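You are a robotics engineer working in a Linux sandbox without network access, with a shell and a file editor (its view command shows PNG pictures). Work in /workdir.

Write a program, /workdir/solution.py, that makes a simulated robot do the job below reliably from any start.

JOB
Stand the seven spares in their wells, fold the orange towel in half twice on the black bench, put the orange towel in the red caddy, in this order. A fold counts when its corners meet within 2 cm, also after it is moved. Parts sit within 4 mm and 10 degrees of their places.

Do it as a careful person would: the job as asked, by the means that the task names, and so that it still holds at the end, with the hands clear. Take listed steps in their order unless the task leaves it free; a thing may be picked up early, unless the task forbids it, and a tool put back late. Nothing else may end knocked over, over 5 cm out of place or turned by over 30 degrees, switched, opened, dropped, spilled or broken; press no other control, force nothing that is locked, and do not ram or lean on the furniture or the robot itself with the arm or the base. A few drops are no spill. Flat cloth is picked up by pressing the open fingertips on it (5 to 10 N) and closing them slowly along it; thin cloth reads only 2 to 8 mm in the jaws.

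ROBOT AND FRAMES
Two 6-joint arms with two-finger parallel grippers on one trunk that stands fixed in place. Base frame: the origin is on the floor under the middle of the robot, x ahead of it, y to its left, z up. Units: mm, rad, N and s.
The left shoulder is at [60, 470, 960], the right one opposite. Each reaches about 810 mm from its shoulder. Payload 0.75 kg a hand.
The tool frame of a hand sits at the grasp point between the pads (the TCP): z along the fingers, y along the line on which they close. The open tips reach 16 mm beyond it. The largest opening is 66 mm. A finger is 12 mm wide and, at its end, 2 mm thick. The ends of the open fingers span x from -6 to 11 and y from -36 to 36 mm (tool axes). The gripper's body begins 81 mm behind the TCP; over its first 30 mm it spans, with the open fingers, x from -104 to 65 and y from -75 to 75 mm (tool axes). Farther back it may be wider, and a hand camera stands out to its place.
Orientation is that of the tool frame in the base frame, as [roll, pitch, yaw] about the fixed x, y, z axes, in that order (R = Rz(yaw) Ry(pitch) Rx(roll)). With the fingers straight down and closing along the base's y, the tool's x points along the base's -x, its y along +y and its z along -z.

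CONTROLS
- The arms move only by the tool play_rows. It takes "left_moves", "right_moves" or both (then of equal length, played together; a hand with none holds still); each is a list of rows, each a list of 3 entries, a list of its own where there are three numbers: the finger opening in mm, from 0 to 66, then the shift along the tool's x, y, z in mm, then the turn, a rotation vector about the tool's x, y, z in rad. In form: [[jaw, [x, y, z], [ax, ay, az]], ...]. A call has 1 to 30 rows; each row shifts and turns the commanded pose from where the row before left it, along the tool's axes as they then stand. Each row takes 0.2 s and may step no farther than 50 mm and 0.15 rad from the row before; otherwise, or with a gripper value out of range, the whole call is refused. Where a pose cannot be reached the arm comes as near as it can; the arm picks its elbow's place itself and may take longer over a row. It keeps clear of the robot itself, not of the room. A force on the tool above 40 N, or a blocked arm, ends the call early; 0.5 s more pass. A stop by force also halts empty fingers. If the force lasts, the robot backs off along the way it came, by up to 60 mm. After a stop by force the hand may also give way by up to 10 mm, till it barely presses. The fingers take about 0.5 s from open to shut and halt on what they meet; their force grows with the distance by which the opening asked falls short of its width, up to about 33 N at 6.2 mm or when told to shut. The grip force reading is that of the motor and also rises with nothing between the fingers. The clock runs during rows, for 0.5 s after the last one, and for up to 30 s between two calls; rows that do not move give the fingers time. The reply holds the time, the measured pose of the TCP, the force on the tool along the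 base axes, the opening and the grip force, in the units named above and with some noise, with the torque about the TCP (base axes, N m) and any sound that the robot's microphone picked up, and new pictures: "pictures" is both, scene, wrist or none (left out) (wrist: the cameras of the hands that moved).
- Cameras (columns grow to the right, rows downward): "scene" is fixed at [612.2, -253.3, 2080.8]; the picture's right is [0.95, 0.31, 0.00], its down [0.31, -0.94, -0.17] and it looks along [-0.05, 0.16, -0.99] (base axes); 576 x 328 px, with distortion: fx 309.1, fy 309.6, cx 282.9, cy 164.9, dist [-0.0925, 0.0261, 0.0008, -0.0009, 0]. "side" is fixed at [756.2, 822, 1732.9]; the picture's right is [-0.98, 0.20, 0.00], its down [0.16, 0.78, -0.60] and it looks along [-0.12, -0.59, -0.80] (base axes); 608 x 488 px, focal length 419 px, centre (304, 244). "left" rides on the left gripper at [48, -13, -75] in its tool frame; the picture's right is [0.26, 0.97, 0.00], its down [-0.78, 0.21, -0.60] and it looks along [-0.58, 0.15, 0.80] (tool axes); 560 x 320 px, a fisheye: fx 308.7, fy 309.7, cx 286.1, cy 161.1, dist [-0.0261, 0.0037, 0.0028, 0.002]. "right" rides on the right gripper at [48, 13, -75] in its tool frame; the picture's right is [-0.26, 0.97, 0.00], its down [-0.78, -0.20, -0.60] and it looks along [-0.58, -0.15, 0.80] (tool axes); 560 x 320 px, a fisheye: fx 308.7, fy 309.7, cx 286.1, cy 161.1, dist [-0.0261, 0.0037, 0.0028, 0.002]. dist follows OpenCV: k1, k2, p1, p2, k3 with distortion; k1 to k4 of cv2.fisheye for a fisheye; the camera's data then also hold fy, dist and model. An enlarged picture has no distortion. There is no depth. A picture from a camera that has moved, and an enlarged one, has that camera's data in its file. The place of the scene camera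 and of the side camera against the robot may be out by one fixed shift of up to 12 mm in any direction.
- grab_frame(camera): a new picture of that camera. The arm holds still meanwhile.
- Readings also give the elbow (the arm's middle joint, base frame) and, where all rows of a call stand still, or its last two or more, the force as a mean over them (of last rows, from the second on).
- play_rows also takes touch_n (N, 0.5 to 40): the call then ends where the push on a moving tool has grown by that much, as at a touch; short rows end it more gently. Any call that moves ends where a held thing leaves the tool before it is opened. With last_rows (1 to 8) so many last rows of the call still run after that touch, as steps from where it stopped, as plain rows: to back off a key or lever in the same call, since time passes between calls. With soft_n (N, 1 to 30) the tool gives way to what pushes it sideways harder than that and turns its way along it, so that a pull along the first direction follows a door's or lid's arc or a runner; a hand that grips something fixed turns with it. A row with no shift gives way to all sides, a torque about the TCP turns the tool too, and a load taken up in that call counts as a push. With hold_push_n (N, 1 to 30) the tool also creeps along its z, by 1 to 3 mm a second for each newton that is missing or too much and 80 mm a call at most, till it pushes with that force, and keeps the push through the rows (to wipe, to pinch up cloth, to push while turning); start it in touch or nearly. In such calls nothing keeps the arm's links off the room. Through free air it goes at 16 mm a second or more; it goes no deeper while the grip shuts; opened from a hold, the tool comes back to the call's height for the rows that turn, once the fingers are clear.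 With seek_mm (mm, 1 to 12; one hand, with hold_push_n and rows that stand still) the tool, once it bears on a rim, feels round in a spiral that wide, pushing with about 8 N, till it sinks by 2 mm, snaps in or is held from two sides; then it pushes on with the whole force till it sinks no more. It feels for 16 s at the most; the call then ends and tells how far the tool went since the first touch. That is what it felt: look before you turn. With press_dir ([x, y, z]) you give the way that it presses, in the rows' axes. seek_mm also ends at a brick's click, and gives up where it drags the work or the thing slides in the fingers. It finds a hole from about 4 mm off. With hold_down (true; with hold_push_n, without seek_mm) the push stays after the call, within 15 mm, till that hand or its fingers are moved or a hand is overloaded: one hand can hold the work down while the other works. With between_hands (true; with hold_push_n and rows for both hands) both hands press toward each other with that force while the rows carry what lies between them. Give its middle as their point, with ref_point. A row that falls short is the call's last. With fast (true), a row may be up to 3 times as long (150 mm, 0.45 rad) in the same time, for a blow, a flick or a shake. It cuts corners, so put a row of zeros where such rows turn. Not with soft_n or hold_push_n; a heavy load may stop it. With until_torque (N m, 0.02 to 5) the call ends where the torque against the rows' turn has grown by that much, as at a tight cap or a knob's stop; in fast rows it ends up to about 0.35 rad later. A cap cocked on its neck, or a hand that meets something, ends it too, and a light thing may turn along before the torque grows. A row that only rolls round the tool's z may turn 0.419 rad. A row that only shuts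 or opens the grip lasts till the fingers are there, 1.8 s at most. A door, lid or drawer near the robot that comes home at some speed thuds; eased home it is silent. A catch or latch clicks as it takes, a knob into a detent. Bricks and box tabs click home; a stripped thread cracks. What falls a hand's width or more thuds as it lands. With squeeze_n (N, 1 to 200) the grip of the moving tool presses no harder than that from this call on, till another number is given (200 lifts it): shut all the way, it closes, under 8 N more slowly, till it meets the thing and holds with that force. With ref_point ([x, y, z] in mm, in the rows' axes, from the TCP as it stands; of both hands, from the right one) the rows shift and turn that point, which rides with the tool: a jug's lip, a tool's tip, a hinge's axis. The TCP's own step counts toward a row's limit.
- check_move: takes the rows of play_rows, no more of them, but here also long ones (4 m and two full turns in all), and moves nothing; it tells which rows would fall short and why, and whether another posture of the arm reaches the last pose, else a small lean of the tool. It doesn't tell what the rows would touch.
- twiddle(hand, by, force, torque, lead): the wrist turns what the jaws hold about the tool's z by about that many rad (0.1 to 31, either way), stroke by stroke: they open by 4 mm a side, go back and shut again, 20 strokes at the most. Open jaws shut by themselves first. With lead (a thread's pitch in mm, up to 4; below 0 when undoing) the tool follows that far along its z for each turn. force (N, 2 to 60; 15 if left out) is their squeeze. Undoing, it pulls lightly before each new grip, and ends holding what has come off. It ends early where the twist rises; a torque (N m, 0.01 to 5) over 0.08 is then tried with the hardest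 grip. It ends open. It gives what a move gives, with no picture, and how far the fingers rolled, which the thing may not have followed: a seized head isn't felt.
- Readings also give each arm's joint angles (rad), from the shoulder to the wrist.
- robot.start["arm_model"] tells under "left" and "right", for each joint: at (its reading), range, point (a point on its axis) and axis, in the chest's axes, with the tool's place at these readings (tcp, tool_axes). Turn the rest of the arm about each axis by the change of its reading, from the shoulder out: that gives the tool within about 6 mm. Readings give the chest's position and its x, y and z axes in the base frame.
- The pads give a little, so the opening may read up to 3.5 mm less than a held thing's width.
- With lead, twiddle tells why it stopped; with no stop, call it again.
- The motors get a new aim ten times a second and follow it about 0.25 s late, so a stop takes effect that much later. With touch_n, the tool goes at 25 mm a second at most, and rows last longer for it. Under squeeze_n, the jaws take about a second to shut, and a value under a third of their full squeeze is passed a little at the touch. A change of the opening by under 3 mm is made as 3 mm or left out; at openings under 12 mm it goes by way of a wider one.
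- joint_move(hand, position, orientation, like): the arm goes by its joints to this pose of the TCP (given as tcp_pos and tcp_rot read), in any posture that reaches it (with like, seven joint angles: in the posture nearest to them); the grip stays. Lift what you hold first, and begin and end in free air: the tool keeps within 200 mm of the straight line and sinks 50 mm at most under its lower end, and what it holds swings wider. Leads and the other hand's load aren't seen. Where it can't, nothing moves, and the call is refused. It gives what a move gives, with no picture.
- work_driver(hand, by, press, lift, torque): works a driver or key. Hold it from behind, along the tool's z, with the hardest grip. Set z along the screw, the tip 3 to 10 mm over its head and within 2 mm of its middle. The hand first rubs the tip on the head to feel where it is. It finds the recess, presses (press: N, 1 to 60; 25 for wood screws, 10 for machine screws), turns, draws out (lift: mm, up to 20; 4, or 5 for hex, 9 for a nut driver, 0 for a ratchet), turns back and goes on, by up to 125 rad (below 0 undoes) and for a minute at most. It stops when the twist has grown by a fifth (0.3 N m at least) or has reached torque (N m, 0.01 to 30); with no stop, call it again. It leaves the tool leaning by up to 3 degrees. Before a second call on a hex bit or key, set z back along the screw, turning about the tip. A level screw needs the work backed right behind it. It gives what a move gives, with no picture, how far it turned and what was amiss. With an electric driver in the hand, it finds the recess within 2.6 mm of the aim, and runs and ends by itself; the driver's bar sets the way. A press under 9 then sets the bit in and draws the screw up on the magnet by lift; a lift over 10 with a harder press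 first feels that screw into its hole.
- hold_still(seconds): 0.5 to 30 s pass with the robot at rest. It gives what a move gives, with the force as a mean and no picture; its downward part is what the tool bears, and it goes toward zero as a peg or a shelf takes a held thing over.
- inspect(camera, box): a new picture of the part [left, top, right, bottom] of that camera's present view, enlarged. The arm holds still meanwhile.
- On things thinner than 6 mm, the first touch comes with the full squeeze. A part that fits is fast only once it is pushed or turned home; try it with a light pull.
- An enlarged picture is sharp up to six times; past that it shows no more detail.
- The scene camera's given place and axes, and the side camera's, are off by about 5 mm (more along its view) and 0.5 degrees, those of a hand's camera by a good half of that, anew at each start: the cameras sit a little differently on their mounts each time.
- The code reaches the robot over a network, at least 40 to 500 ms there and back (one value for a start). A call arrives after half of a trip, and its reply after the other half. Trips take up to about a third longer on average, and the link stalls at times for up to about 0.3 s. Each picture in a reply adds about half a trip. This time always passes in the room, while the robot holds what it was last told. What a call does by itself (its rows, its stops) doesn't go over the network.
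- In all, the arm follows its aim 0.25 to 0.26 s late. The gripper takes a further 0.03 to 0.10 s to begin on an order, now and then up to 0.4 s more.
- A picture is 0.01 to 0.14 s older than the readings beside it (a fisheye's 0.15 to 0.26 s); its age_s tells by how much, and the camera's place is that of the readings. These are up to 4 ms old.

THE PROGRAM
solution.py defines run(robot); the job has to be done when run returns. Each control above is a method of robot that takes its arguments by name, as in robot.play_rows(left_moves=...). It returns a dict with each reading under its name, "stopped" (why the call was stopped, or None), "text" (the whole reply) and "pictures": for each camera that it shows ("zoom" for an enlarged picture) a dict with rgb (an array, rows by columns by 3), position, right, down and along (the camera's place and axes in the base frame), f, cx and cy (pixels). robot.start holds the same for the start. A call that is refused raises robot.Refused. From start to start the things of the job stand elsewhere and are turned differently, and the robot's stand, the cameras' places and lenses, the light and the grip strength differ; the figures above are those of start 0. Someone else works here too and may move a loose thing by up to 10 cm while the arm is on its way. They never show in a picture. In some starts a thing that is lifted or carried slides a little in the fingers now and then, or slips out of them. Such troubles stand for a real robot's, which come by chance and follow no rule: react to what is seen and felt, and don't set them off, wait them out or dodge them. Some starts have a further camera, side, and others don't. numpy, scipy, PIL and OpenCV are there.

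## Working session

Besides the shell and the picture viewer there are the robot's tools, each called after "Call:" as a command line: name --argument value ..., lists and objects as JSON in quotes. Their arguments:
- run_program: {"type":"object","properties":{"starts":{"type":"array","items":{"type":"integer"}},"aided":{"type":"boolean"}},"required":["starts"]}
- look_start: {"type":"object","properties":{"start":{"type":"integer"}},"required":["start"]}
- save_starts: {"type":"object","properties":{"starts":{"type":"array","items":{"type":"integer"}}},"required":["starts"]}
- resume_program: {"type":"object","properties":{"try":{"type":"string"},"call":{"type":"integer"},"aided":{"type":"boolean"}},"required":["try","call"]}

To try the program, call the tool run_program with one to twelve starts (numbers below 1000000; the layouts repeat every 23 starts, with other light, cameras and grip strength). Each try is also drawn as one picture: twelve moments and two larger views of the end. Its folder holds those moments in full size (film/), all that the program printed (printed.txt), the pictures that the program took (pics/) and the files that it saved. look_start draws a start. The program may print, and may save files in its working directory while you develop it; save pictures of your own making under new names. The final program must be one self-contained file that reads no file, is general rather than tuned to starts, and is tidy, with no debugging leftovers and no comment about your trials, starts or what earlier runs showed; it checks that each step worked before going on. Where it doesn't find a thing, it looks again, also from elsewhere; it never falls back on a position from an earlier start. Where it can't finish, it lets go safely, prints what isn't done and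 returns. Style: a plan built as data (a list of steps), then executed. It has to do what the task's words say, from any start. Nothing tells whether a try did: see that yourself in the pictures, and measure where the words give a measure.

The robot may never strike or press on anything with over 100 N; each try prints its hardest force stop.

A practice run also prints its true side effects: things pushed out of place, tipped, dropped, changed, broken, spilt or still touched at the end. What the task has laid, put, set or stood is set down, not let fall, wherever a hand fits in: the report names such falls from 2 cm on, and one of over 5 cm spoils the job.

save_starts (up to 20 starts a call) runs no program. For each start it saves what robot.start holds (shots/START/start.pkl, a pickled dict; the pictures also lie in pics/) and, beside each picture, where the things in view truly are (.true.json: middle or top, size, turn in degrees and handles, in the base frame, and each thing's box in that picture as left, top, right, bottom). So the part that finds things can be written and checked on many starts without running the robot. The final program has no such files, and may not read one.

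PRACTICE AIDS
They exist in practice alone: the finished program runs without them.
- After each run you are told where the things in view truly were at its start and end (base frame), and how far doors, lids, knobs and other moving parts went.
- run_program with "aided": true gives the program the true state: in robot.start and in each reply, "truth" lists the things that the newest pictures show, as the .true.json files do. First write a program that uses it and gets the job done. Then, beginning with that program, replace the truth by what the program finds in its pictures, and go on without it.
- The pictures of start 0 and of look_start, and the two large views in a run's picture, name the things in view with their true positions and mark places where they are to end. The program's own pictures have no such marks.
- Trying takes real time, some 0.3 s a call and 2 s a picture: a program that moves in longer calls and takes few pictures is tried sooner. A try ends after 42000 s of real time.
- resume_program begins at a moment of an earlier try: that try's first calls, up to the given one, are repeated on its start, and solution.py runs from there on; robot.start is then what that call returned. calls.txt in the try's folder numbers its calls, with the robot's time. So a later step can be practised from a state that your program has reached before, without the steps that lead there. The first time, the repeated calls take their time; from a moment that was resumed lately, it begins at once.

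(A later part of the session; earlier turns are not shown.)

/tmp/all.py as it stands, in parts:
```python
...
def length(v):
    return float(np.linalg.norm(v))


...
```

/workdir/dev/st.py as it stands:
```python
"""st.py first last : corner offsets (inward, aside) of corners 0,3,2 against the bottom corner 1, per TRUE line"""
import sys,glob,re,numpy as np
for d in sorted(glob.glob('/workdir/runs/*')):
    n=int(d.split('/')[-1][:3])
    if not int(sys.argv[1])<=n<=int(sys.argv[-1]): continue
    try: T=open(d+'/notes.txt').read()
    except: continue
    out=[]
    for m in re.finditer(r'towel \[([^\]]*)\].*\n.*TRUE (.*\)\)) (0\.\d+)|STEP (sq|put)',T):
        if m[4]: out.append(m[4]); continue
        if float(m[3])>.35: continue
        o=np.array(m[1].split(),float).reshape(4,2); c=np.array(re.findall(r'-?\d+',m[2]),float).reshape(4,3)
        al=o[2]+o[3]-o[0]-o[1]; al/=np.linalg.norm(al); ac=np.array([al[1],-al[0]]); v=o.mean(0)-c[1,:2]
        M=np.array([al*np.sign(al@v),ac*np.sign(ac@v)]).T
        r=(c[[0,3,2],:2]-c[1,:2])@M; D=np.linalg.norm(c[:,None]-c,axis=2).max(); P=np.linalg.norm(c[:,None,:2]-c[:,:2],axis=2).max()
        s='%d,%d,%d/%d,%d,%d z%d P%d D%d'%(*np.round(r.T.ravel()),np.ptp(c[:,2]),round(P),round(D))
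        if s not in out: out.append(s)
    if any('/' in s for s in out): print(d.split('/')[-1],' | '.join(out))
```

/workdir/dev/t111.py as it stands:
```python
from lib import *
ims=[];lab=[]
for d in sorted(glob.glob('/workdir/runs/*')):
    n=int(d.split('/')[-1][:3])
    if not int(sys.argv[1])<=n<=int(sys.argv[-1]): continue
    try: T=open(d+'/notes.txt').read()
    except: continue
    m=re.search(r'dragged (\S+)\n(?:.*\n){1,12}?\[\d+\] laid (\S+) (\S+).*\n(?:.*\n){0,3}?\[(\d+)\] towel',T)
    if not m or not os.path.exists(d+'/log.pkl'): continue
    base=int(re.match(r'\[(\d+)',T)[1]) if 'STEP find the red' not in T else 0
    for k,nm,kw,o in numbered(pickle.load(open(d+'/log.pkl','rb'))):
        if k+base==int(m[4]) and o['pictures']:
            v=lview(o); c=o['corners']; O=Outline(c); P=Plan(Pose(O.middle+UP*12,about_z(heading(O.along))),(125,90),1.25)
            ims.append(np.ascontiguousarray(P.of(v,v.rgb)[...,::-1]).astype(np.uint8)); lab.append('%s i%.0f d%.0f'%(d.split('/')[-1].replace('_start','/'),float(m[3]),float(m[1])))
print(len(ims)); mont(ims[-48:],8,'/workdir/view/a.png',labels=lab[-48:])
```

Call:
run_program --starts '[350,351,352,353,354,355,356,357,358,359,360,361]' --aided true

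```text
start 350: the program ran to its end; ended at 972 s after 644 calls; force stops 0; side effects: none; picture: runs/174_start350/film.png
truly, at the start (base frame, mm): grease pot middle [325.0, 302.0, 767.0], turned -62.0 degrees; small descaler bottle middle [519.0, 427.0, 785.0], turned -102.0 degrees; yellow thermostat carton middle [279.0, 387.0, 778.0], turned 71.0 degrees; drain valve middle [569.0, 349.0, 771.0], turned -110.0 degrees; anode rod middle [440.0, 438.0, 791.0], turned -76.0 degrees; sealant stick middle [526.0, 491.0, 779.0], turned 84.0 degrees; blue lamp carton middle [648.0, 123.0, 770.0], turned -68.0 degrees; orange towel middle [436.0, 16.0, 748.0], its own corners [[312.0, -186.0, 746.0], [564.0, -180.0, 748.0], [554.0, 217.0, 746.0], [310.0, 213.0, 746.0]], 97% lying open; black bench top [534.0, -29.0, 743.0], turned -94.0 degrees; red caddy top [373.0, -415.0, 747.0], turned -94.0 degrees; red caddy middle [375.0, -379.0, 758.0], turned -94.0 degrees
truly, at the end (base frame, mm): grease pot middle [521.0, -276.0, 771.0], turned -172.0 degrees; small descaler bottle middle [468.0, -274.0, 789.0], turned 148.0 degrees; yellow thermostat carton middle [420.0, -271.0, 782.0], turned 86.0 degrees; drain valve middle [375.0, -267.0, 775.0], turned 177.0 degrees; anode rod middle [328.0, -265.0, 795.0], turned -171.0 degrees; sealant stick middle [287.0, -261.0, 783.0], turned 52.0 degrees; blue lamp carton middle [242.0, -260.0, 774.0], turned 86.0 degrees; orange towel middle [376.0, -407.0, 759.0], its own corners [[274.0, -352.0, 756.0], [278.0, -352.0, 750.0], [281.0, -360.0, 770.0], [275.0, -357.0, 763.0]], 26% lying open; black bench top [534.0, -29.0, 743.0], turned -94.0 degrees; red caddy top [373.0, -415.0, 747.0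], turned -94.0 degrees; red caddy middle [375.0, -379.0, 758.0], turned -94.0 degrees
While trying to stand the grease pot in its well: the grease pot isn't where it was seen

start 351: the program ran to its end; ended at 1222 s after 630 calls; force stops 0; side effects: none; picture: runs/174_start351/film.png
truly, at the start (base frame, mm): grease pot middle [499.0, 285.0, 770.0], turned 77.0 degrees; small descaler bottle middle [423.0, 320.0, 788.0], turned -180.0 degrees; yellow thermostat carton middle [712.0, 207.0, 781.0], turned -84.0 degrees; drain valve middle [442.0, 455.0, 774.0], turned -147.0 degrees; anode rod middle [312.0, 341.0, 795.0], turned -107.0 degrees; sealant stick middle [575.0, 544.0, 782.0], turned 19.0 degrees; blue lamp carton middle [388.0, 443.0, 774.0], turned 57.0 degrees; orange towel middle [418.0, 7.0, 751.0], its own corners [[288.0, -191.0, 749.0], [541.0, -193.0, 752.0], [543.0, 205.0, 749.0], [299.0, 208.0, 749.0]], 97% lying open; black bench top [586.0, -19.0, 746.0], turned -94.0 degrees; red caddy top [425.0, -405.0, 750.0], turned -94.0 degrees; red caddy middle [428.0, -369.0, 761.0], turned -94.0 degrees
truly, at the end (base frame, mm): grease pot middle [575.0, -267.0, 774.0], turned -48.0 degrees; small descaler bottle middle [520.0, -264.0, 792.0], turned 112.0 degrees; yellow thermostat carton middle [473.0, -260.0, 785.0], turned -94.0 degrees; drain valve middle [427.0, -257.0, 778.0], turned 87.0 degrees; anode rod middle [382.0, -254.0, 799.0], turned -157.0 degrees; sealant stick middle [339.0, -252.0, 786.0], turned -88.0 degrees; blue lamp carton middle [296.0, -248.0, 778.0], turned -4.0 degrees; orange towel middle [421.0, -402.0, 762.0], its own corners [[321.0, -352.0, 759.0], [326.0, -346.0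, 753.0], [328.0, -349.0, 772.0], [321.0, -345.0, 766.0]], 27% lying open; black bench top [586.0, -19.0, 746.0], turned -94.0 degrees; red caddy top [425.0, -405.0, 750.0], turned -94.0 degrees; red caddy middle [428.0, -369.0, 761.0], turned -94.0 degrees

start 352: the program ran to its end; ended at 1282 s after 637 calls; force stops 0; side effects: none; picture: runs/174_start352/film.png
truly, at the start (base frame, mm): grease pot middle [394.0, 276.0, 766.0], turned 18.0 degrees; small descaler bottle middle [441.0, 398.0, 784.0], turned 7.0 degrees; yellow thermostat carton middle [599.0, 276.0, 777.0], turned -148.0 degrees; drain valve middle [595.0, 352.0, 771.0], turned -19.0 degrees; anode rod middle [381.0, 449.0, 791.0], turned -53.0 degrees; sealant stick middle [328.0, 491.0, 778.0], turned 149.0 degrees; blue lamp carton middle [569.0, 402.0, 770.0], turned 153.0 degrees; orange towel middle [449.0, 17.0, 747.0], its own corners [[331.0, -188.0, 745.0], [583.0, -176.0, 748.0], [562.0, 222.0, 745.0], [318.0, 210.0, 745.0]], 97% lying open; black bench top [574.0, -6.0, 742.0], turned -92.0 degrees; red caddy top [428.0, -398.0, 746.0], turned -92.0 degrees
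truly, at the end (base frame, mm): grease pot middle [571.0, -255.0, 770.0], turned -44.0 degrees; small descaler bottle middle [518.0, -253.0, 788.0], turned -70.0 degrees; yellow thermostat carton middle [470.0, -251.0, 781.0], turned 89.0 degrees; drain valve middle [423.0, -249.0, 774.0], turned -80.0 degrees; anode rod middle [379.0, -249.0, 795.0], turned -97.0 degrees; sealant stick middle [336.0, -247.0, 782.0], turned 57.0 degrees; blue lamp carton middle [290.0, -247.0, 774.0], turned 89.0 degrees; orange towel middle [427.0, -396.0, 759.0], its own corners [[325.0, -351.0, 755.0], [325.0, -350.0, 749.0], [333.0, -346.0, 769.0], [326.0, -343.0, 762.0]], 27% lying open; black bench top [574.0, -6.0, 742.0], turned -92.0 degrees; red caddy top [428.0, -398.0, 746.0], turned -92.0 degrees; red caddy middle [429.0, -362.0, 757.0], turned -92.0 degrees

start 353: the program ran to its end; ended at 1224 s after 762 calls; force stops 0; side effects: none; picture: runs/174_start353/film.png
truly, at the start (base frame, mm): grease pot middle [456.0, 415.0, 755.0], turned 16.0 degrees; small descaler bottle middle [613.0, 549.0, 773.0], turned -63.0 degrees; yellow thermostat carton middle [549.0, 533.0, 766.0], turned -169.0 degrees; drain valve middle [350.0, 371.0, 760.0], turned -157.0 degrees; anode rod middle [294.0, 417.0, 780.0], turned -49.0 degrees; sealant stick middle [642.0, 442.0, 767.0], turned -66.0 degrees; blue lamp carton middle [357.0, 454.0, 759.0], turned -64.0 degrees; orange towel middle [477.0, 72.0, 736.0], its own corners [[362.0, -135.0, 734.0], [614.0, -118.0, 737.0], [587.0, 279.0, 734.0], [343.0, 263.0, 734.0]], 97% lying open; black bench top [620.0, 61.0, 732.0], turned -84.0 degrees; red caddy top [527.0, -347.0, 735.0], turned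 -84.0 degrees
truly, at the end (base frame, mm): grease pot middle [649.0, -186.0, 759.0], turned -37.0 degrees; small descaler bottle middle [597.0, -192.0, 777.0], turned -152.0 degrees; yellow thermostat carton middle [549.0, -197.0, 770.0], turned 96.0 degrees; drain valve middle [503.0, -202.0, 763.0], turned 67.0 degrees; anode rod middle [459.0, -206.0, 784.0], turned -43.0 degrees; sealant stick middle [416.0, -210.0, 771.0], turned -147.0 degrees; blue lamp carton middle [371.0, -215.0, 763.0], turned -174.0 degrees; orange towel middle [524.0, -334.0, 750.0], its own corners [[421.0, -323.0, 745.0], [421.0, -325.0, 739.0], [421.0, -314.0, 758.0], [406.0, -323.0, 748.0]], 26% lying open; black bench top [620.0, 61.0, 732.0], turned -84.0 degrees; red caddy top [527.0, -347.0, 735.0], turned -84.0 degrees
While trying to stand the grease pot in its well: the grease pot isn't where it was seen
While trying to stand the descaler bottle in its well: the left hand lost its hold
While trying to stand the descaler bottle in its well: the left hand lost its hold

start 354: the program ran to its end; ended at 1017 s after 600 calls; force stops 0; side effects: none; picture: runs/174_start354/film.png
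truly, at the start (base frame, mm): grease pot middle [572.0, 455.0, 754.0], turned 139.0 degrees; small descaler bottle middle [338.0, 381.0, 772.0], turned -164.0 degrees; yellow thermostat carton middle [496.0, 413.0, 765.0], turned 14.0 degrees; drain valve middle [469.0, 335.0, 758.0], turned 32.0 degrees; anode rod middle [370.0, 469.0, 779.0], turned -96.0 degrees; sealant stick middle [397.0, 541.0, 766.0], turned -119.0 degrees; blue lamp carton middle [564.0, 542.0, 758.0], turned 84.0 degrees; orange towel middle [490.0, 70.0, 735.0], its own corners [[378.0, -139.0, 733.0], [630.0, -118.0, 735.0], [597.0, 278.0, 733.0], [353.0, 259.0, 733.0]], 98% lying open; black bench top [612.0, 44.0, 730.0], turned -88.0 degrees; red caddy top [489.0, -356.0, 734.0], turned -88.0 degrees; red caddy middle [488.0, -320.0, 745.0], turned -88.0 degrees
truly, at the end (base frame, mm): grease pot middle [624.0, -204.0, 758.0], turned 110.0 degrees; small descaler bottle middle [571.0, -206.0, 776.0], turned 139.0 degrees; yellow thermostat carton middle [522.0, -207.0, 769.0], turned -88.0 degrees; drain valve middle [476.0, -208.0, 762.0], turned -41.0 degrees; anode rod middle [431.0, -209.0, 783.0], turned -159.0 degrees; sealant stick middle [389.0, -212.0, 770.0], turned 119.0 degrees; blue lamp carton middle [344.0, -214.0, 762.0], turned 2.0 degrees; orange towel middle [487.0, -353.0, 746.0], its own corners [[382.0, -310.0, 743.0], [386.0, -310.0, 737.0], [387.0, -314.0, 755.0], [381.0, -311.0, 750.0]], 26% lying open; black bench top [612.0, 44.0, 730.0], turned -88.0 degrees; red caddy top [489.0, -356.0, 734.0], turned -88.0 degrees

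start 355: the program ran to its end; ended at 1130 s after 702 calls; force stops 0; side effects: none; picture: runs/174_start355/film.png
truly, at the start (base frame, mm): grease pot middle [331.0, 346.0, 767.0], turned 78.0 degrees; small descaler bottle middle [394.0, 554.0, 785.0], turned -109.0 degrees; yellow thermostat carton middle [540.0, 447.0, 778.0], turned -114.0 degrees; drain valve middle [315.0, 418.0, 771.0], turned -159.0 degrees; anode rod middle [503.0, 359.0, 791.0], turned -93.0 degrees; sealant stick middle [426.0, 327.0, 779.0], turned 92.0 degrees; blue lamp carton middle [445.0, 471.0, 770.0], turned 170.0 degrees; orange towel middle [454.0, 78.0, 747.0], its own corners [[359.0, -140.0, 746.0], [609.0, -99.0, 748.0], [543.0, 294.0, 746.0], [302.0, 255.0, 746.0]], 97% lying open; black bench top [628.0, 54.0, 743.0], turned -84.0 degrees; red caddy top [535.0, -354.0, 747.0], turned -84.0 degrees; red caddy middle [531.0, -318.0, 758.0], turned -84.0 degrees
truly, at the end (base frame, mm): grease pot middle [658.0, -193.0, 771.0], turned 56.0 degrees; small descaler bottle middle [605.0, -198.0, 789.0], turned 167.0 degrees; yellow thermostat carton middle [559.0, -204.0, 782.0], turned 96.0 degrees; drain valve middle [512.0, -208.0, 775.0], turned 32.0 degrees; anode rod middle [467.0, -213.0, 795.0], turned -132.0 degrees; sealant stick middle [424.0, -218.0, 783.0], turned 32.0 degrees; blue lamp carton middle [381.0, -223.0, 774.0], turned 96.0 degrees; orange towel middle [531.0, -352.0, 758.0], its own corners [[425.0, -320.0, 755.0], [429.0, -319.0, 750.0], [429.0, -316.0, 769.0], [423.0, -315.0, 764.0]], 26% lying open; black bench top [628.0, 54.0, 743.0], turned -84.0 degrees; red caddy top [535.0, -354.0, 747.0], turned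 -84.0 degrees
While trying to stand the drain valve in its well: the left hand lost its hold
While trying to stand the anode rod in its well: the right hand lost its hold

start 356: the program ran to its end; ended at 1217 s after 646 calls; force stops 0; side effects: none; picture: runs/174_start356/film.png
truly, at the start (base frame, mm): grease pot middle [567.0, 523.0, 757.0], turned 147.0 degrees; small descaler bottle middle [474.0, 415.0, 775.0], turned -117.0 degrees; yellow thermostat carton middle [655.0, 282.0, 768.0], turned -20.0 degrees; drain valve middle [536.0, 438.0, 762.0], turned -95.0 degrees; anode rod middle [433.0, 334.0, 782.0], turned -82.0 degrees; sealant stick middle [549.0, 342.0, 769.0], turned 52.0 degrees; blue lamp carton middle [484.0, 287.0, 761.0], turned 25.0 degrees; orange towel middle [526.0, 26.0, 738.0], its own corners [[421.0, -187.0, 736.0], [672.0, -158.0, 739.0], [625.0, 237.0, 736.0], [383.0, 210.0, 736.0]], 97% lying open; black bench top [651.0, 5.0, 734.0], turned -88.0 degrees; red caddy top [527.0, -395.0, 737.0], turned -88.0 degrees; red caddy middle [526.0, -359.0, 748.0], turned -88.0 degrees
truly, at the end (base frame, mm): grease pot middle [663.0, -243.0, 761.0], turned 74.0 degrees; small descaler bottle middle [609.0, -246.0, 779.0], turned -159.0 degrees; yellow thermostat carton middle [561.0, -248.0, 772.0], turned -88.0 degrees; drain valve middle [515.0, -247.0, 765.0], turned -164.0 degrees; anode rod middle [470.0, -249.0, 786.0], turned -110.0 degrees; sealant stick middle [426.0, -249.0, 773.0], turned -9.0 degrees; blue lamp carton middle [383.0, -251.0, 765.0], turned 1.0 degrees; orange towel middle [524.0, -381.0, 751.0], its own corners [[424.0, -349.0, 746.0], [424.0, -351.0, 740.0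], [425.0, -350.0, 758.0], [408.0, -353.0, 747.0]], 26% lying open; black bench top [651.0, 5.0, 734.0], turned -88.0 degrees; red caddy top [527.0, -395.0, 737.0], turned -88.0 degrees

start 357: the program ran to its end; ended at 1855 s after 1102 calls; force stops 0; side effects: none; picture: runs/174_start357/film.png
truly, at the start (base frame, mm): grease pot middle [695.0, 418.0, 770.0], turned -14.0 degrees; small descaler bottle middle [304.0, 258.0, 788.0], turned -155.0 degrees; yellow thermostat carton middle [543.0, 450.0, 781.0], turned -68.0 degrees; drain valve middle [341.0, 362.0, 775.0], turned 165.0 degrees; anode rod middle [501.0, 248.0, 795.0], turned -63.0 degrees; sealant stick middle [453.0, 283.0, 782.0], turned -33.0 degrees; blue lamp carton middle [443.0, 368.0, 774.0], turned -78.0 degrees; orange towel middle [395.0, -3.0, 751.0], its own corners [[258.0, -196.0, 749.0], [511.0, -207.0, 752.0], [526.0, 191.0, 749.0], [282.0, 201.0, 749.0]], 97% lying open; black bench top [569.0, -67.0, 746.0], turned -96.0 degrees; red caddy top [391.0, -446.0, 750.0], turned -96.0 degrees; red caddy middle [395.0, -410.0, 761.0], turned -96.0 degrees
truly, at the end (base frame, mm): grease pot middle [546.0, -315.0, 774.0], turned -123.0 degrees; small descaler bottle middle [491.0, -310.0, 792.0], turned 155.0 degrees; yellow thermostat carton middle [446.0, -305.0, 785.0], turned 84.0 degrees; drain valve middle [397.0, -299.0, 778.0], turned 78.0 degrees; anode rod middle [353.0, -293.0, 799.0], turned -129.0 degrees; sealant stick middle [310.0, -290.0, 786.0], turned -100.0 degrees; blue lamp carton middle [267.0, -285.0, 778.0], turned 174.0 degrees; orange towel middle [398.0, -447.0, 763.0], its own corners [[310.0, -394.0, 758.0],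 [307.0, -400.0, 753.0], [303.0, -389.0, 769.0], [288.0, -392.0, 759.0]], 27% lying open; black bench top [569.0, -67.0, 746.0], turned -96.0 degrees; red caddy top [391.0, -446.0, 750.0], turned -96.0 degrees; red caddy middle [395.0, -410.0, 761.0], turned -96.0 degrees
While trying to stand the thermostat carton in its well: the right hand lost its hold
While trying to stand the thermostat carton in its well: the thermostat carton isn't where it was seen
While trying to stand the thermostat carton in its well: the fingers missed the thermostat carton
While trying to stand the thermostat carton in its well: the thermostat carton isn't where it was seen
While trying to stand the thermostat carton in its well: the fingers missed the thermostat carton
While trying to stand the thermostat carton in its well: the fingers missed the thermostat carton

start 358: the program ran to its end; ended at 1101 s after 629 calls; force stops 0; side effects: none; picture: runs/174_start358/film.png
truly, at the start (base frame, mm): grease pot middle [488.0, 455.0, 773.0], turned 32.0 degrees; small descaler bottle middle [412.0, 583.0, 791.0], turned 100.0 degrees; yellow thermostat carton middle [469.0, 321.0, 784.0], turned -99.0 degrees; drain valve middle [610.0, 460.0, 777.0], turned -4.0 degrees; anode rod middle [392.0, 468.0, 797.0], turned -104.0 degrees; sealant stick middle [548.0, 486.0, 785.0], turned -2.0 degrees; blue lamp carton middle [270.0, 334.0, 776.0], turned 144.0 degrees; orange towel middle [499.0, 82.0, 753.0], its own corners [[385.0, -126.0, 752.0], [637.0, -108.0, 754.0], [608.0, 289.0, 752.0], [364.0, 272.0, 752.0]], 96% lying open; black bench top [616.0, 57.0, 749.0], turned -85.0 degrees; red caddy top [515.0, -349.0, 753.0], turned -85.0 degrees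; red caddy middle [512.0, -313.0, 764.0], turned -85.0 degrees
truly, at the end (base frame, mm): grease pot middle [642.0, -190.0, 777.0], turned -93.0 degrees; small descaler bottle middle [588.0, -195.0, 795.0], turned 46.0 degrees; yellow thermostat carton middle [541.0, -200.0, 788.0], turned -84.0 degrees; drain valve middle [495.0, -203.0, 781.0], turned -87.0 degrees; anode rod middle [450.0, -207.0, 801.0], turned 171.0 degrees; sealant stick middle [407.0, -210.0, 789.0], turned -71.0 degrees; blue lamp carton middle [362.0, -214.0, 780.0], turned -175.0 degrees; orange towel middle [513.0, -343.0, 764.0], its own corners [[407.0, -308.0, 761.0], [410.0, -303.0, 756.0], [413.0, -307.0, 775.0], [400.0, -309.0, 768.0]], 27% lying open; black bench top [616.0, 57.0, 749.0], turned -85.0 degrees; red caddy top [515.0, -349.0, 753.0], turned -85.0 degrees

start 359: the program ran to its end; ended at 1199 s after 648 calls; force stops 0; side effects: none; picture: runs/174_start359/film.png
truly, at the start (base frame, mm): grease pot middle [398.0, 328.0, 772.0], turned 32.0 degrees; small descaler bottle middle [536.0, 499.0, 790.0], turned 172.0 degrees; yellow thermostat carton middle [472.0, 599.0, 783.0], turned 177.0 degrees; drain valve middle [461.0, 368.0, 776.0], turned 48.0 degrees; anode rod middle [294.0, 340.0, 796.0], turned -89.0 degrees; sealant stick middle [619.0, 226.0, 784.0], turned 8.0 degrees; blue lamp carton middle [447.0, 537.0, 775.0], turned 163.0 degrees; orange towel middle [422.0, 102.0, 753.0], its own corners [[328.0, -115.0, 751.0], [577.0, -74.0, 753.0], [511.0, 318.0, 751.0], [270.0, 279.0, 751.0]], 96% lying open; black bench top [619.0, 60.0, 748.0], turned -83.0 degrees; red caddy top [530.0, -349.0, 752.0], turned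 -83.0 degrees; red caddy middle [526.0, -313.0, 763.0], turned -83.0 degrees
truly, at the end (base frame, mm): grease pot middle [652.0, -187.0, 776.0], turned -34.0 degrees; small descaler bottle middle [599.0, -193.0, 794.0], turned 88.0 degrees; yellow thermostat carton middle [552.0, -199.0, 787.0], turned 97.0 degrees; drain valve middle [505.0, -203.0, 780.0], turned -20.0 degrees; anode rod middle [461.0, -208.0, 800.0], turned -143.0 degrees; sealant stick middle [418.0, -214.0, 788.0], turned -79.0 degrees; blue lamp carton middle [373.0, -219.0, 779.0], turned 98.0 degrees; orange towel middle [525.0, -344.0, 764.0], its own corners [[416.0, -314.0, 761.0], [421.0, -312.0, 755.0], [422.0, -312.0, 774.0], [414.0, -313.0, 769.0]], 26% lying open; black bench top [619.0, 60.0, 748.0], turned -83.0 degrees; red caddy top [530.0, -348.0, 752.0], turned -83.0 degrees

start 360: the program ran to its end; ended at 1115 s after 721 calls; force stops 0; side effects: none; picture: runs/174_start360/film.png
truly, at the start (base frame, mm): grease pot middle [548.0, 589.0, 765.0], turned -31.0 degrees; small descaler bottle middle [595.0, 360.0, 783.0], turned -78.0 degrees; yellow thermostat carton middle [412.0, 525.0, 776.0], turned 11.0 degrees; drain valve middle [259.0, 412.0, 769.0], turned 122.0 degrees; anode rod middle [277.0, 484.0, 790.0], turned -101.0 degrees; sealant stick middle [393.0, 338.0, 777.0], turned 38.0 degrees; blue lamp carton middle [329.0, 410.0, 769.0], turned 105.0 degrees; orange towel middle [441.0, 66.0, 746.0], its own corners [[328.0, -143.0, 744.0], [580.0, -123.0, 747.0], [548.0, 273.0, 744.0], [304.0, 255.0, 744.0]], 95% lying open; black bench top [549.0, 47.0, 741.0], turned -86.0 degrees; red caddy top [439.0, -356.0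, 745.0], turned -86.0 degrees; red caddy middle [436.0, -320.0, 756.0], turned -86.0 degrees
truly, at the end (base frame, mm): grease pot middle [569.0, -200.0, 769.0], turned -155.0 degrees; small descaler bottle middle [515.0, -204.0, 787.0], turned -135.0 degrees; yellow thermostat carton middle [468.0, -206.0, 780.0], turned -85.0 degrees; drain valve middle [422.0, -210.0, 773.0], turned -115.0 degrees; anode rod middle [376.0, -213.0, 794.0], turned 125.0 degrees; sealant stick middle [334.0, -215.0, 781.0], turned -33.0 degrees; blue lamp carton middle [290.0, -217.0, 773.0], turned 4.0 degrees; orange towel middle [438.0, -354.0, 757.0], its own corners [[333.0, -317.0, 754.0], [335.0, -316.0, 748.0], [338.0, -312.0, 766.0], [325.0, -317.0, 761.0]], 27% lying open; black bench top [549.0, 47.0, 741.0], turned -86.0 degrees; red caddy top [439.0, -356.0, 745.0], turned -86.0 degrees; red caddy middle [437.0, -320.0, 756.0], turned -86.0 degrees
While trying to stand the drain valve in its well: the right hand lost its hold

start 361: the program ran to its end; ended at 1032 s after 658 calls; force stops 0; side effects: none; picture: runs/174_start361/film.png
truly, at the start (base frame, mm): grease pot middle [525.0, 412.0, 772.0], turned 21.0 degrees; small descaler bottle middle [476.0, 337.0, 790.0], turned 155.0 degrees; yellow thermostat carton middle [586.0, 277.0, 783.0], turned 13.0 degrees; drain valve middle [336.0, 286.0, 776.0], turned -19.0 degrees; anode rod middle [385.0, 355.0, 797.0], turned -59.0 degrees; sealant stick middle [492.0, 263.0, 784.0], turned -97.0 degrees; blue lamp carton middle [386.0, 251.0, 776.0], turned -53.0 degrees; orange towel middle [482.0, -49.0, 753.0], its own corners [[363.0, -254.0, 751.0], [616.0, -241.0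, 753.0], [596.0, 156.0, 751.0], [352.0, 145.0, 751.0]], 97% lying open; black bench top [612.0, -85.0, 748.0], turned -94.0 degrees; red caddy top [450.0, -470.0, 752.0], turned -94.0 degrees
truly, at the end (base frame, mm): grease pot middle [598.0, -333.0, 776.0], turned -44.0 degrees; small descaler bottle middle [545.0, -330.0, 794.0], turned 152.0 degrees; yellow thermostat carton middle [499.0, -326.0, 787.0], turned 86.0 degrees; drain valve middle [452.0, -323.0, 780.0], turned -81.0 degrees; anode rod middle [407.0, -321.0, 801.0], turned -79.0 degrees; sealant stick middle [364.0, -317.0, 788.0], turned -162.0 degrees; blue lamp carton middle [320.0, -313.0, 780.0], turned -93.0 degrees; orange towel middle [443.0, -465.0, 764.0], its own corners [[344.0, -411.0, 761.0], [346.0, -411.0, 755.0], [348.0, -420.0, 773.0], [338.0, -418.0, 768.0]], 26% lying open; black bench top [612.0, -85.0, 748.0], turned -94.0 degrees; red caddy top [450.0, -470.0, 752.0], turned -94.0 degrees
```

```bash
cd /workdir; python3 dev/st.py 174; for s in 353 356 357 360; do echo == $s; sed -n '/STEP fold the towel in half along/,$p' runs/174_start$s/notes.txt | grep -E "REL|stagger|laid|dragged|hems|slid|TRUE|squared|MISHAP" | cut -c1-140; done; cd dev; python3 t111.py 174
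```

```text
174_start350 -2,3,10/-5,-3,0 z20 P13 D22 | sq | put | -4,-3,2/0,5,8 z20 P11 D22 | sq
174_start351 -3,0,5/-5,-12,-6 z18 P12 D20 | sq | put | -5,-5,2/6,-1,3 z19 P8 D19 | sq
174_start352 -2,2,8/-7,-15,-11 z17 P16 D22 | sq | put | 0,2,8/1,-7,-3 z20 P9 D22 | sq
174_start353 2,-11,4/-5,-13,-12 z17 P17 D21 | sq | 2,-6,6/-6,-12,-13 z17 P14 D22 | put | 1,-13,4/-2,-8,-10 z19 P17 D22 | sq
174_start354 -3,-2,2/-3,-6,-2 z18 P6 D18 | sq | put | -4,-5,0/-1,0,4 z18 P7 D18 | sq
174_start355 -1,-1,7/-6,-13,-12 z18 P14 D23 | sq | put | -4,-5,1/0,-5,-3 z19 P7 D19 | sq
174_start356 0,-14,3/-5,-5,-3 z17 P17 D20 | sq | 0,-13,3/-5,-3,-3 z18 P16 D18 | 6,-12,2/-4,-3,-4 z18 P18 D20 | put | 1,-16,1/-2,-2,-1 z18 P17 D20 | sq
174_start357 1,-19,-2/-9,-18,-18 z17 P26 D27 | sq | 1,-16,-1/-9,-16,-17 z17 P23 D24 | 2,-17,-2/-10,-16,-18 z17 P24 D25 | 2,-12,-3/-10,-16,-18 z21 P20 D28 | put | 3,-18,-3/-6,-9,-11 z16 P22 D22 | sq
174_start358 0,-6,7/-5,-10,-10 z19 P13 D23 | sq | put | -4,-11,2/4,3,5 z19 P13 D20 | sq
174_start359 -3,-4,2/-6,-9,-6 z20 P10 D21 | sq | put | -5,-7,1/0,-1,0 z19 P8 D19 | sq
174_start360 0,-5,6/-4,-8,-7 z18 P11 D20 | sq | put | -2,-10,4/1,-1,-3 z18 P14 D19 | sq
174_start361 -3,-11,4/-4,-3,-1 z17 P16 D17 | sq | -3,-11,4/-4,-2,-1 z17 P16 D17 | 0,-2,6/-5,-3,-1 z18 P9 D19 | put | -2,-9,1/0,6,9 z18 P11 D20 | sq
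== 353
[635] TRUE ((362 -135 -1) (614 -118 1) (587 279 -1) (343 263 -1)) 0.97 gaps (253 245 398 398 471 468)
[642] slid (([-32.7  -1.9   0. ] [-16.4  -2.5   0. ]) ([-22.1  -1.2   0. ] [-11.3   0.5   0. ]))
[646] TRUE ((331 -133 -1) (589 -118 1) (555 279 -1) (299 256 -1)) 0.99 gaps (258 257 398 390 469 473)
[646] hems (42.50 60.50)
[671] TRUE ((360 -129 5) (362 -130 -1) (332 266 -1) (323 267 4)) 0.51 gaps (2 9 397 398 396 399)
[673] TRUE ((360 -129 5) (362 -130 -1) (332 266 -1) (323 267 4)) 0.51 gaps (2 9 397 398 396 399)
[673] REL true [-9. -2. -2.  1.] seen [0. 2. 0. 1.]
[681] slid (([ 0.6 -7.  -0. ] [-1.2  2.3  0.2]))
[685] TRUE ((359 -133 4) (362 -130 -1) (332 266 -1) (320 264 4)) 0.51 gaps (4 12 397 399 400 396)
[685] REL true [-12.   1.  -3.  -3.] seen [ 0.  2.  0. -1.]
[687] TRUE ((359 -133 4) (362 -130 -1) (332 266 -1) (320 264 4)) 0.51 gaps (4 12 397 399 400 396)
[696] dragged -2.21
[701] laid 28.19 43.91 [ 1.7 -0.3  3.6] 4.70
[707] TRUE ((340 39 3) (345 37 -1) (333 41 16) (332 26 9)) 0.27 gaps (5 15 13 15 7 17)
[709] TRUE ((340 39 3) (345 37 -1) (333 41 16) (332 26 9)) 0.27 gaps (5 15 13 15 7 17)
[709] stagger 14.00 8.45
[714] squared (13.00 5) [-0.9 -2.3 -2.3]
[718] TRUE ((339 39 3) (345 37 -1) (332 43 16) (333 31 8)) 0.27 gaps (6 12 14 10 8 13)
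[718] stagger 9.00 2.63
[721] TRUE ((339 39 3) (345 37 -1) (332 43 16) (333 31 8)) 0.27 gaps (6 12 14 10 8 13)
[730] dragged 3
[741] TRUE ((421 -323 9) (421 -325 3) (421 -314 22) (406 -323 12)) 0.26 gaps (2 17 11 15 9 15)
[743] TRUE ((421 -323 9) (421 -325 3) (421 -314 22) (406 -323 12)) 0.26 gaps (2 17 11 15 9 15)
[743] stagger 14.50 0.00
== 356
[511] TRUE ((421 -187 1) (672 -158 4) (625 237 1) (382 209 1)) 0.97 gaps (253 245 398 398 471 468)
[519] slid (([-30.5  -3.    0. ] [-10.8  -2.1   0.4]) ([-20.8  -2.1   0. ] [-6.4 -0.9  0.3]))
[523] TRUE ((402 -186 1) (659 -156 3) (598 237 1) (345 200 1)) 0.99 gaps (259 256 398 390 466 475)
[523] hems (43.50 60.50)
[546] TRUE ((376 -164 8) (378 -165 1) (373 231 1) (364 233 7)) 0.50 gaps (2 9 396 397 395 398)
[548] TRUE ((376 -164 8) (378 -165 1) (373 231 1) (364 233 7)) 0.50 gaps (2 9 396 397 395 398)
[548] REL true [-9. -2. -2.  1.] seen [0. 1. 0. 3.]
[556] slid (([ 0.3 -7.  -0. ] [-0.4  1.1 -0.2]))
[560] TRUE ((376 -169 7) (378 -165 1) (373 231 1) (360 229 6)) 0.50 gaps (4 13 396 398 400 394)
[560] REL true [-13.   1.  -2.  -4.] seen [0. 1. 0. 2.]
[562] TRUE ((376 -169 7) (378 -165 1) (373 231 1) (360 229 6)) 0.50 gaps (4 13 396 398 400 394)
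[571] dragged -1.96
[576] laid 28.92 43.43 [3.  0.5 3.2] 4.80
[582] TRUE ((355 27 7) (360 27 1) (357 30 18) (355 13 14)) 0.27 gaps (5 17 4 14 4 15)
[584] TRUE ((355 27 7) (360 27 1) (357 30 18) (355 13 14)) 0.27 gaps (5 17 4 14 4 15)
[584] stagger 15.00 13.84
[589] squared (13 5) [ 1.4 -2.4 -0.8]
[593] TRUE ((354 29 7) (359 29 1) (356 32 19) (356 16 10)) 0.27 gaps (5 16 4 13 4 13)
[593] stagger 14.00 11.31
[598] squared (21.00 5) [ 2.4 -3.4 -1.6]
[602] TRUE ((355 40 7) (359 34 1) (355 36 19) (355 22 5)) 0.27 gaps (7 14 4 18 4 13)
[602] stagger 12.50 5.91
[605] TRUE ((355 40 7) (359 34 1) (355 36 19) (355 22 5)) 0.27 gaps (7 14 4 18 4 13)
[614] dragged 3
[625] TRUE ((424 -349 11) (424 -351 5) (425 -350 23) (408 -353 12)) 0.26 gaps (2 17 1 16 1 16)
[627] TRUE ((424 -349 11) (424 -351 5) (425 -350 23) (408 -353 12)) 0.26 gaps (2 17 1 16 1 16)
[627] stagger 13.00 0.00
== 357
[957] TRUE ((258 -196 0) (511 -207 3) (526 191 0) (281 202 0)) 0.98 gaps (253 245 398 399 471 469)
[965] slid (([30.  -1.6  0. ] [ 3.2 -2.8  0.6]) ([21.8 -1.1  0. ] [3.6 1.2 0.2]))
[969] TRUE ((273 -196 0) (531 -204 3) (553 183 0) (297 200 0)) 0.99 gaps (258 257 388 397 471 467)
[969] hems (43.50 61.00)
[994] TRUE ((321 -175 5) (327 -173 0) (369 218 0) (366 221 6)) 0.50 gaps (6 4 393 399 396 396)
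[996] TRUE ((321 -175 5) (327 -173 0) (369 218 0) (366 221 6)) 0.50 gaps (6 4 393 399 396 396)
[996] REL true [-3. -3. -6. -3.] seen [ 0.  2.  0. -1.]
[1002] slid (([-0.8 -7.  -0. ] [-0.6  1.1 -0.1]))
[1006] TRUE ((320 -180 5) (327 -173 0) (369 218 0) (361 217 5)) 0.50 gaps (10 8 393 399 401 391)
[1006] REL true [-8.  2. -6. -8.] seen [ 1.  1.  0. -1.]
[1008] TRUE ((320 -180 5) (327 -173 0) (369 218 0) (361 217 5)) 0.50 gaps (10 8 393 399 401 391)
[1017] dragged 0.55
[1022] laid 29.73 41.82 [4.  0.6 4.4] 4.70
[1028] TRUE ((333 23 4) (342 20 0) (324 21 17) (321 5 8)) 0.27 gaps (9 16 18 22 9 26)
[1030] TRUE ((333 23 4) (342 20 0) (324 21 17) (321 5 8)) 0.27 gaps (9 16 18 22 9 26)
[1030] stagger 14.00 12.73
[1035] squared (13.00 5) [-1.2 -1.6 -2.1]
[1039] TRUE ((333 23 5) (342 20 0) (325 22 17) (323 7 4)) 0.27 gaps (9 15 17 19 8 23)
[1039] stagger 13.00 11.30
[1044] squared (20.00 5) [-0.2 -1.8 -2. ]
[1048] TRUE ((333 26 5) (342 22 0) (324 23 17) (323 8 2)) 0.27 gaps (10 15 18 21 9 24)
[1048] stagger 12.50 10.09
[1053] squared (19.50 5) [ 0.5 -1.5 -0.5]
[1057] TRUE ((333 28 6) (342 24 0) (324 24 21) (324 15 1)) 0.27 gaps (10 9 18 16 10 20)
[1057] stagger 6.50 3.42
[1060] TRUE ((333 28 6) (342 24 0) (324 24 21) (324 15 1)) 0.27 gaps (10 9 18 16 10 20)
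[1069] dragged 3
[1081] TRUE ((310 -394 9) (307 -400 4) (303 -389 20) (288 -392 10)) 0.27 gaps (7 15 12 22 9 21)
[1083] TRUE ((310 -394 9) (307 -400 4) (303 -389 20) (288 -392 10)) 0.27 gaps (7 15 12 22 9 21)
[1083] stagger 12.50 0.00
== 360
[605] TRUE ((328 -143 0) (580 -123 3) (548 273 0) (304 255 0)) 0.95 gaps (253 245 397 399 471 468)
[612] slid (([-31.4  -1.8   0. ] [-11.9  -1.9   0. ]) ([-21.6  -1.2   0. ] [-7.7  0.5  0.1]))
[616] TRUE ((301 -141 0) (558 -122 3) (519 273 0) (264 248 0)) 1.00 gaps (258 256 397 391 468 473)
[616] hems (44.00 60.50)
[639] TRUE ((344 -125 7) (347 -128 0) (323 268 0) (320 271 6)) 0.52 gaps (4 4 397 397 394 400)
[641] TRUE ((344 -125 7) (347 -128 0) (323 268 0) (320 271 6)) 0.52 gaps (4 4 397 397 394 400)
[641] REL true [-3. -3. -3.  3.] seen [0. 2. 0. 1.]
[649] slid (([ 0.4 -7.  -0. ] [-0.9  1.2  0.2]))
[653] TRUE ((343 -130 6) (347 -129 0) (323 268 0) (318 269 6)) 0.51 gaps (4 5 398 400 399 399)
[653] REL true [-5. -1. -4. -1.] seen [0. 2. 0. 1.]
[655] TRUE ((343 -130 6) (347 -129 0) (323 268 0) (318 269 6)) 0.51 gaps (4 5 398 400 399 399)
[664] dragged -4.00
[669] laid 27.85 44.77 [3.  1.7 3.3] 4.80
[675] TRUE ((318 41 6) (322 41 0) (315 47 18) (314 36 12)) 0.27 gaps (4 11 9 6 7 9)
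[677] TRUE ((318 41 6) (322 41 0) (315 47 18) (314 36 12)) 0.27 gaps (4 11 9 6 7 9)
[677] stagger 9.00 5.14
[680] TRUE ((318 41 6) (322 41 0) (315 47 18) (314 36 12)) 0.27 gaps (4 11 9 6 7 9)
[689] dragged 3
[700] TRUE ((333 -317 10) (335 -316 4) (338 -312 22) (325 -317 17)) 0.27 gaps (2 14 5 8 7 10)
[702] TRUE ((333 -317 10) (335 -316 4) (338 -312 22) (325 -317 17)) 0.27 gaps (2 14 5 8 7 10)
[702] stagger 11.50 0.00
12
```

View /workdir/view/a.png

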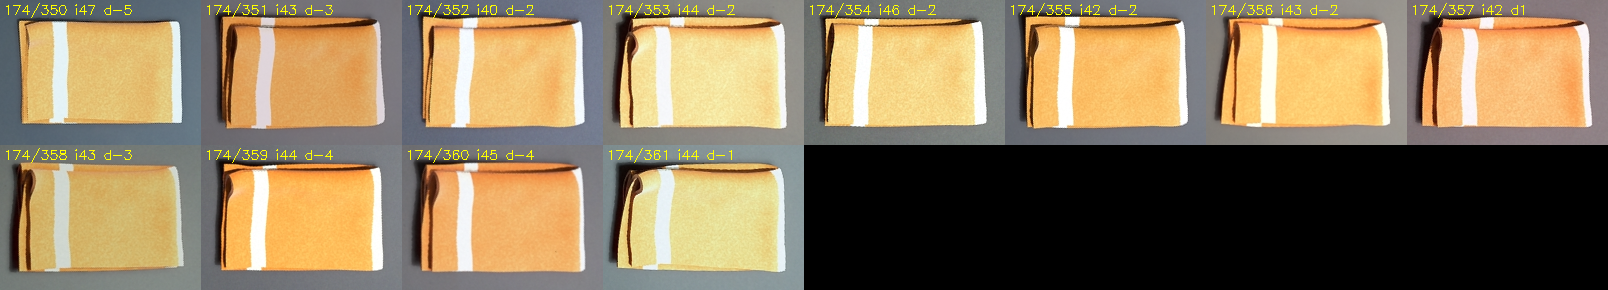

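```bash
cd /workdir/dev; sed -e '/^    P=Plan/,$d' -e '/^    v=lview(b)/,$d' t121.py > t122.py; cat >> t122.py <<'E'
    f=lambda C,i,j:'%3.0f,%3.0f'%((C[i]-C[j])@al,(C[i]-C[j])@ac)
    print(d.split('/')[-1].ljust(14),'0-1:',*[f(C,0,1)+' |' for C in(A,B,H,E)],' 3-2:',*[f(C,3,2)+' |' for C in(A,B,H,E)],'len up %.0f %.0f low %.0f %.0f'%(length(A[3]-A[0]),length(H[3]-H[0]),length(A[2]-A[1]),length(H[2]-H[1])),'haul %.0f'%((H[1]-B[1])@al), 'top %.0f'%((E[2]-E[1])@al), m[6])
E
python3 t122.py 156 174
```

```text
156_start1079  0-1:   7, -7 |   7, -7 |   1, -8 |   0, -7 |  3-2:  12, -3 |  12, -2 |  16, -6 |   2,-11 | len up 398 391 low 393 377 haul 175 top -11 28.03
156_start259   0-1:  -5, -3 |  -5, -3 |  -3, -5 |  -3, -5 |  3-2:  -4, -7 |  -3, -4 |  -7, -5 |  -6, -3 | len up 398 384 low 397 388 haul 195 top 2 31.51
156_start262   0-1:  -6, -4 |  -6, -4 |  -1, -7 |  -1, -7 |  3-2:  -7,-12 |  -1, -3 |  -7, -3 |  -5, -4 | len up 397 381 low 397 387 haul 206 top 6 29.43
156_start264   0-1:  -4, -6 |  -4, -6 |   0, -7 |   0, -7 |  3-2:  -4,-10 |   1, -0 |  -4,  1 | -11,  1 | len up 399 382 low 398 386 haul 192 top 8 30.98
156_start265   0-1:  -3, -1 |  -3, -1 |  -2, -4 |  -1, -4 |  3-2:  -4, -8 |   1, -2 |  -8, -4 |  -7, -1 | len up 399 385 low 398 390 haul 201 top 3 30.43
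156_start282   0-1:  -5, -3 |  -5, -3 |  -1, -5 |  -1, -5 |  3-2:  -4, -5 |  -1, -1 |  -6, -1 | -11, -0 | len up 398 383 low 397 388 haul 188 top 12 32.33
156_start287   0-1:  -0, -3 |  -0, -3 |   6, -9 |   5, -9 |  3-2:  -2,-11 |   6, -1 |  -1, -2 | -19,  3 | len up 395 378 low 396 385 haul 182 top -3 34.71
156_start320   0-1:   6, -1 |   6, -1 |  -1, -2 |  -1, -1 |  3-2:   9, -1 |  11,  0 |  18, -4 |  -0, -6 | len up 397 391 low 394 373 haul 183 top 2 24.00
158_start287   0-1:  -3, -3 |  -3, -3 |  -1, -6 |  -1, -6 |  3-2:  -4,-14 |   1, -7 |  -3, -9 | -16, -2 | len up 397 384 low 397 386 haul 185 top 7 34.18
168_start324   0-1:  -6,-10 |  -6,-10 |   0,-14 |   0,-14 |  3-2:  -1, -8 |   2,  1 |  -3,  1 |  -9,  0 | len up 398 386 low 393 388 haul 195 top 10 31.00
168_start325   0-1:  -3, -2 |  -3, -2 |   1, -5 |   1, -5 |  3-2:  -5, -6 |  -3, -5 |  -8, -5 | -10, -2 | len up 397 380 low 398 389 haul 179 top 11 31.01
168_start326   0-1:  -3, -3 |  -3, -3 |  -2, -6 |  -0, -5 |  3-2:  -4, -6 |  -0, -1 |  -3, -1 |  -8, -0 | len up 398 385 low 398 386 haul 174 top 8 32.49
168_start327   0-1:  -6, -1 |  -6, -1 |  -5, -3 |  -4, -3 |  3-2:  -8,-10 |  -4, -5 |  -8, -5 |  -5, -5 | len up 398 385 low 398 388 haul 201 top 5 32.96
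168_start328   0-1:  -7, -1 |  -7, -1 |   0, -6 |   0, -6 |  3-2:  -5,-10 |   1, -0 |  -3,  1 | -14,  1 | len up 400 382 low 396 384 haul 191 top 10 31.92
168_start329   0-1:  -4, -2 |  -4, -2 |  -2, -4 |  -2, -4 |  3-2:  -5,-10 |  -1, -3 |  -8, -4 |  -8, -4 | len up 398 383 low 398 388 haul 190 top 9 29.81
168_start330   0-1:  -1, -4 |  -1, -4 |   1, -5 |   1, -5 |  3-2:  -2,-16 |  -0,-14 |  -3,-14 | -17, -4 | len up 398 384 low 398 388 haul 164 top 7 29.00
168_start331   0-1: -10, -9 | -10, -9 |  -2,-10 |  -3,-11 |  3-2:  -6,-16 |  -4, -9 |  -8,-10 |  -8, -8 | len up 398 379 low 394 385 haul 201 top 3 32.61
168_start332   0-1:  -7, -2 |  -7, -2 |  -2, -3 |  -2, -3 |  3-2:  -7,-10 |  -2, -3 |  -9, -4 |  -6, -3 | len up 399 384 low 398 390 haul 168 top 7 29.57
168_start333   0-1:  -5, -2 |  -5, -2 |  -3, -5 |  -3, -5 |  3-2:  -5, -6 |  -1, -3 |  -5, -5 |  -4, -4 | len up 399 385 low 398 387 haul 191 top 5 30.39
168_start334   0-1: -10, -7 | -10, -7 |  -4,-10 |  -5,-10 |  3-2:  -8,-14 |  -4, -8 |  -7, -7 |  -7, -1 | len up 397 382 low 394 386 haul 194 top 3 33.23
168_start335   0-1:  -3, -4 |  -3, -4 |   2, -6 |   1, -6 |  3-2:  -3, -6 |  -2, -4 |  -3, -4 | -13, -1 | len up 398 383 low 398 387 haul 166 top 9 31.61
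169_start334   0-1: -10, -7 | -10, -7 |  -1,-11 |   0,-10 |  3-2:  -7,-14 |  -4, -2 |  -7, -5 | -10,  1 | len up 397 388 low 394 393 haul 193 top 11 33.91
170_start335   0-1:  -3, -4 |  -3, -4 |  -1, -5 |  -1, -5 |  3-2:  -3, -6 |  -0, -2 |  -2, -5 | -10,  3 | len up 398 387 low 398 388 haul 167 top 6 31.10
171_start334   0-1:  -9, -8 |  -9, -8 |  -4,-10 |  -4,-10 |  3-2:  -6,-14 |  -4, -3 |  -5, -7 |  -5, -3 | len up 397 393 low 394 395 haul 191 top 8 32.97
172_start335   0-1:  -3, -4 |  -3, -4 |  -1, -5 |  -1, -5 |  3-2:  -3, -6 |   0, -2 |  -2, -5 |  -6, -4 | len up 398 386 low 398 386 haul 169 top 3 29.92
174_start350   0-1:  -6, -2 |  -6, -2 |  -2, -5 |  -2, -5 |  3-2:  -6,-13 |  -3, -6 |  -4, -6 |  -7, -3 | len up 399 391 low 398 393 haul 199 top 10 32.57
174_start351   0-1:  -7, -2 |  -7, -2 |  -3, -5 |  -3, -5 |  3-2:  -7, -9 |  -5, -6 |  -7, -9 |  -5, -6 | len up 399 382 low 397 387 haul 190 top 5 30.94
174_start352   0-1:  -8, -3 |  -8, -3 |  -2, -7 |  -2, -7 |  3-2:  -6, -8 |  -6, -6 |  -7, -5 |  -6, -4 | len up 399 381 low 396 385 haul 183 top 8 30.70
174_start353   0-1:  -3, -3 |  -3, -3 |   1, -5 |   2, -5 |  3-2:  -2,-12 |   0, -6 |  -3, -5 | -15, -1 | len up 399 390 low 397 393 haul 166 top 4 28.19
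174_start354   0-1:  -5, -2 |  -5, -2 |  -4, -3 |  -3, -3 |  3-2:  -3, -9 |  -2, -5 |  -4, -7 |  -4, -4 | len up 399 388 low 396 388 haul 171 top 2 29.04
174_start355   0-1:  -3, -5 |  -3, -5 |  -1, -7 |  -1, -6 |  3-2:  -3, -7 |   0,  0 |   0,  0 |  -8, -1 | len up 398 390 low 398 389 haul 165 top 7 30.11
174_start356   0-1:  -4, -2 |  -4, -2 |  -0, -5 |  -0, -5 |  3-2:  -2,-13 |   1, -3 |  -1, -5 | -17, -1 | len up 398 387 low 396 388 haul 191 top 3 28.92
174_start357   0-1:  -8, -6 |  -8, -6 |   2,-11 |   1, -9 |  3-2:  -2, -8 |  -3, -7 |  -2, -7 | -16,  0 | len up 399 389 low 393 393 haul 191 top -2 29.73
174_start358   0-1:  -3, -4 |  -3, -4 |   0, -6 |   0, -5 |  3-2:  -2, -9 |   0, -3 |  -3, -4 | -13, -0 | len up 399 390 low 398 393 haul 166 top 7 29.70
174_start359   0-1:  -5, -5 |  -5, -5 |  -3, -6 |  -3, -6 |  3-2:  -5,-10 |  -2, -3 |  -2, -4 |  -6, -3 | len up 399 393 low 398 392 haul 173 top 2 30.18
174_start360   0-1:  -1, -4 |  -1, -4 |   1, -4 |  -0, -4 |  3-2:   1, -5 |  -0, -4 |  -1, -5 | -11, -1 | len up 400 386 low 398 388 haul 167 top 6 27.85
174_start361   0-1:  -7, -1 |  -7, -1 |  -3, -4 |  -3, -4 |  3-2:  -7,-20 |  -1, -8 | -10, -5 | -15, -2 | len up 398 374 low 396 381 haul 205 top 4 31.58
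```

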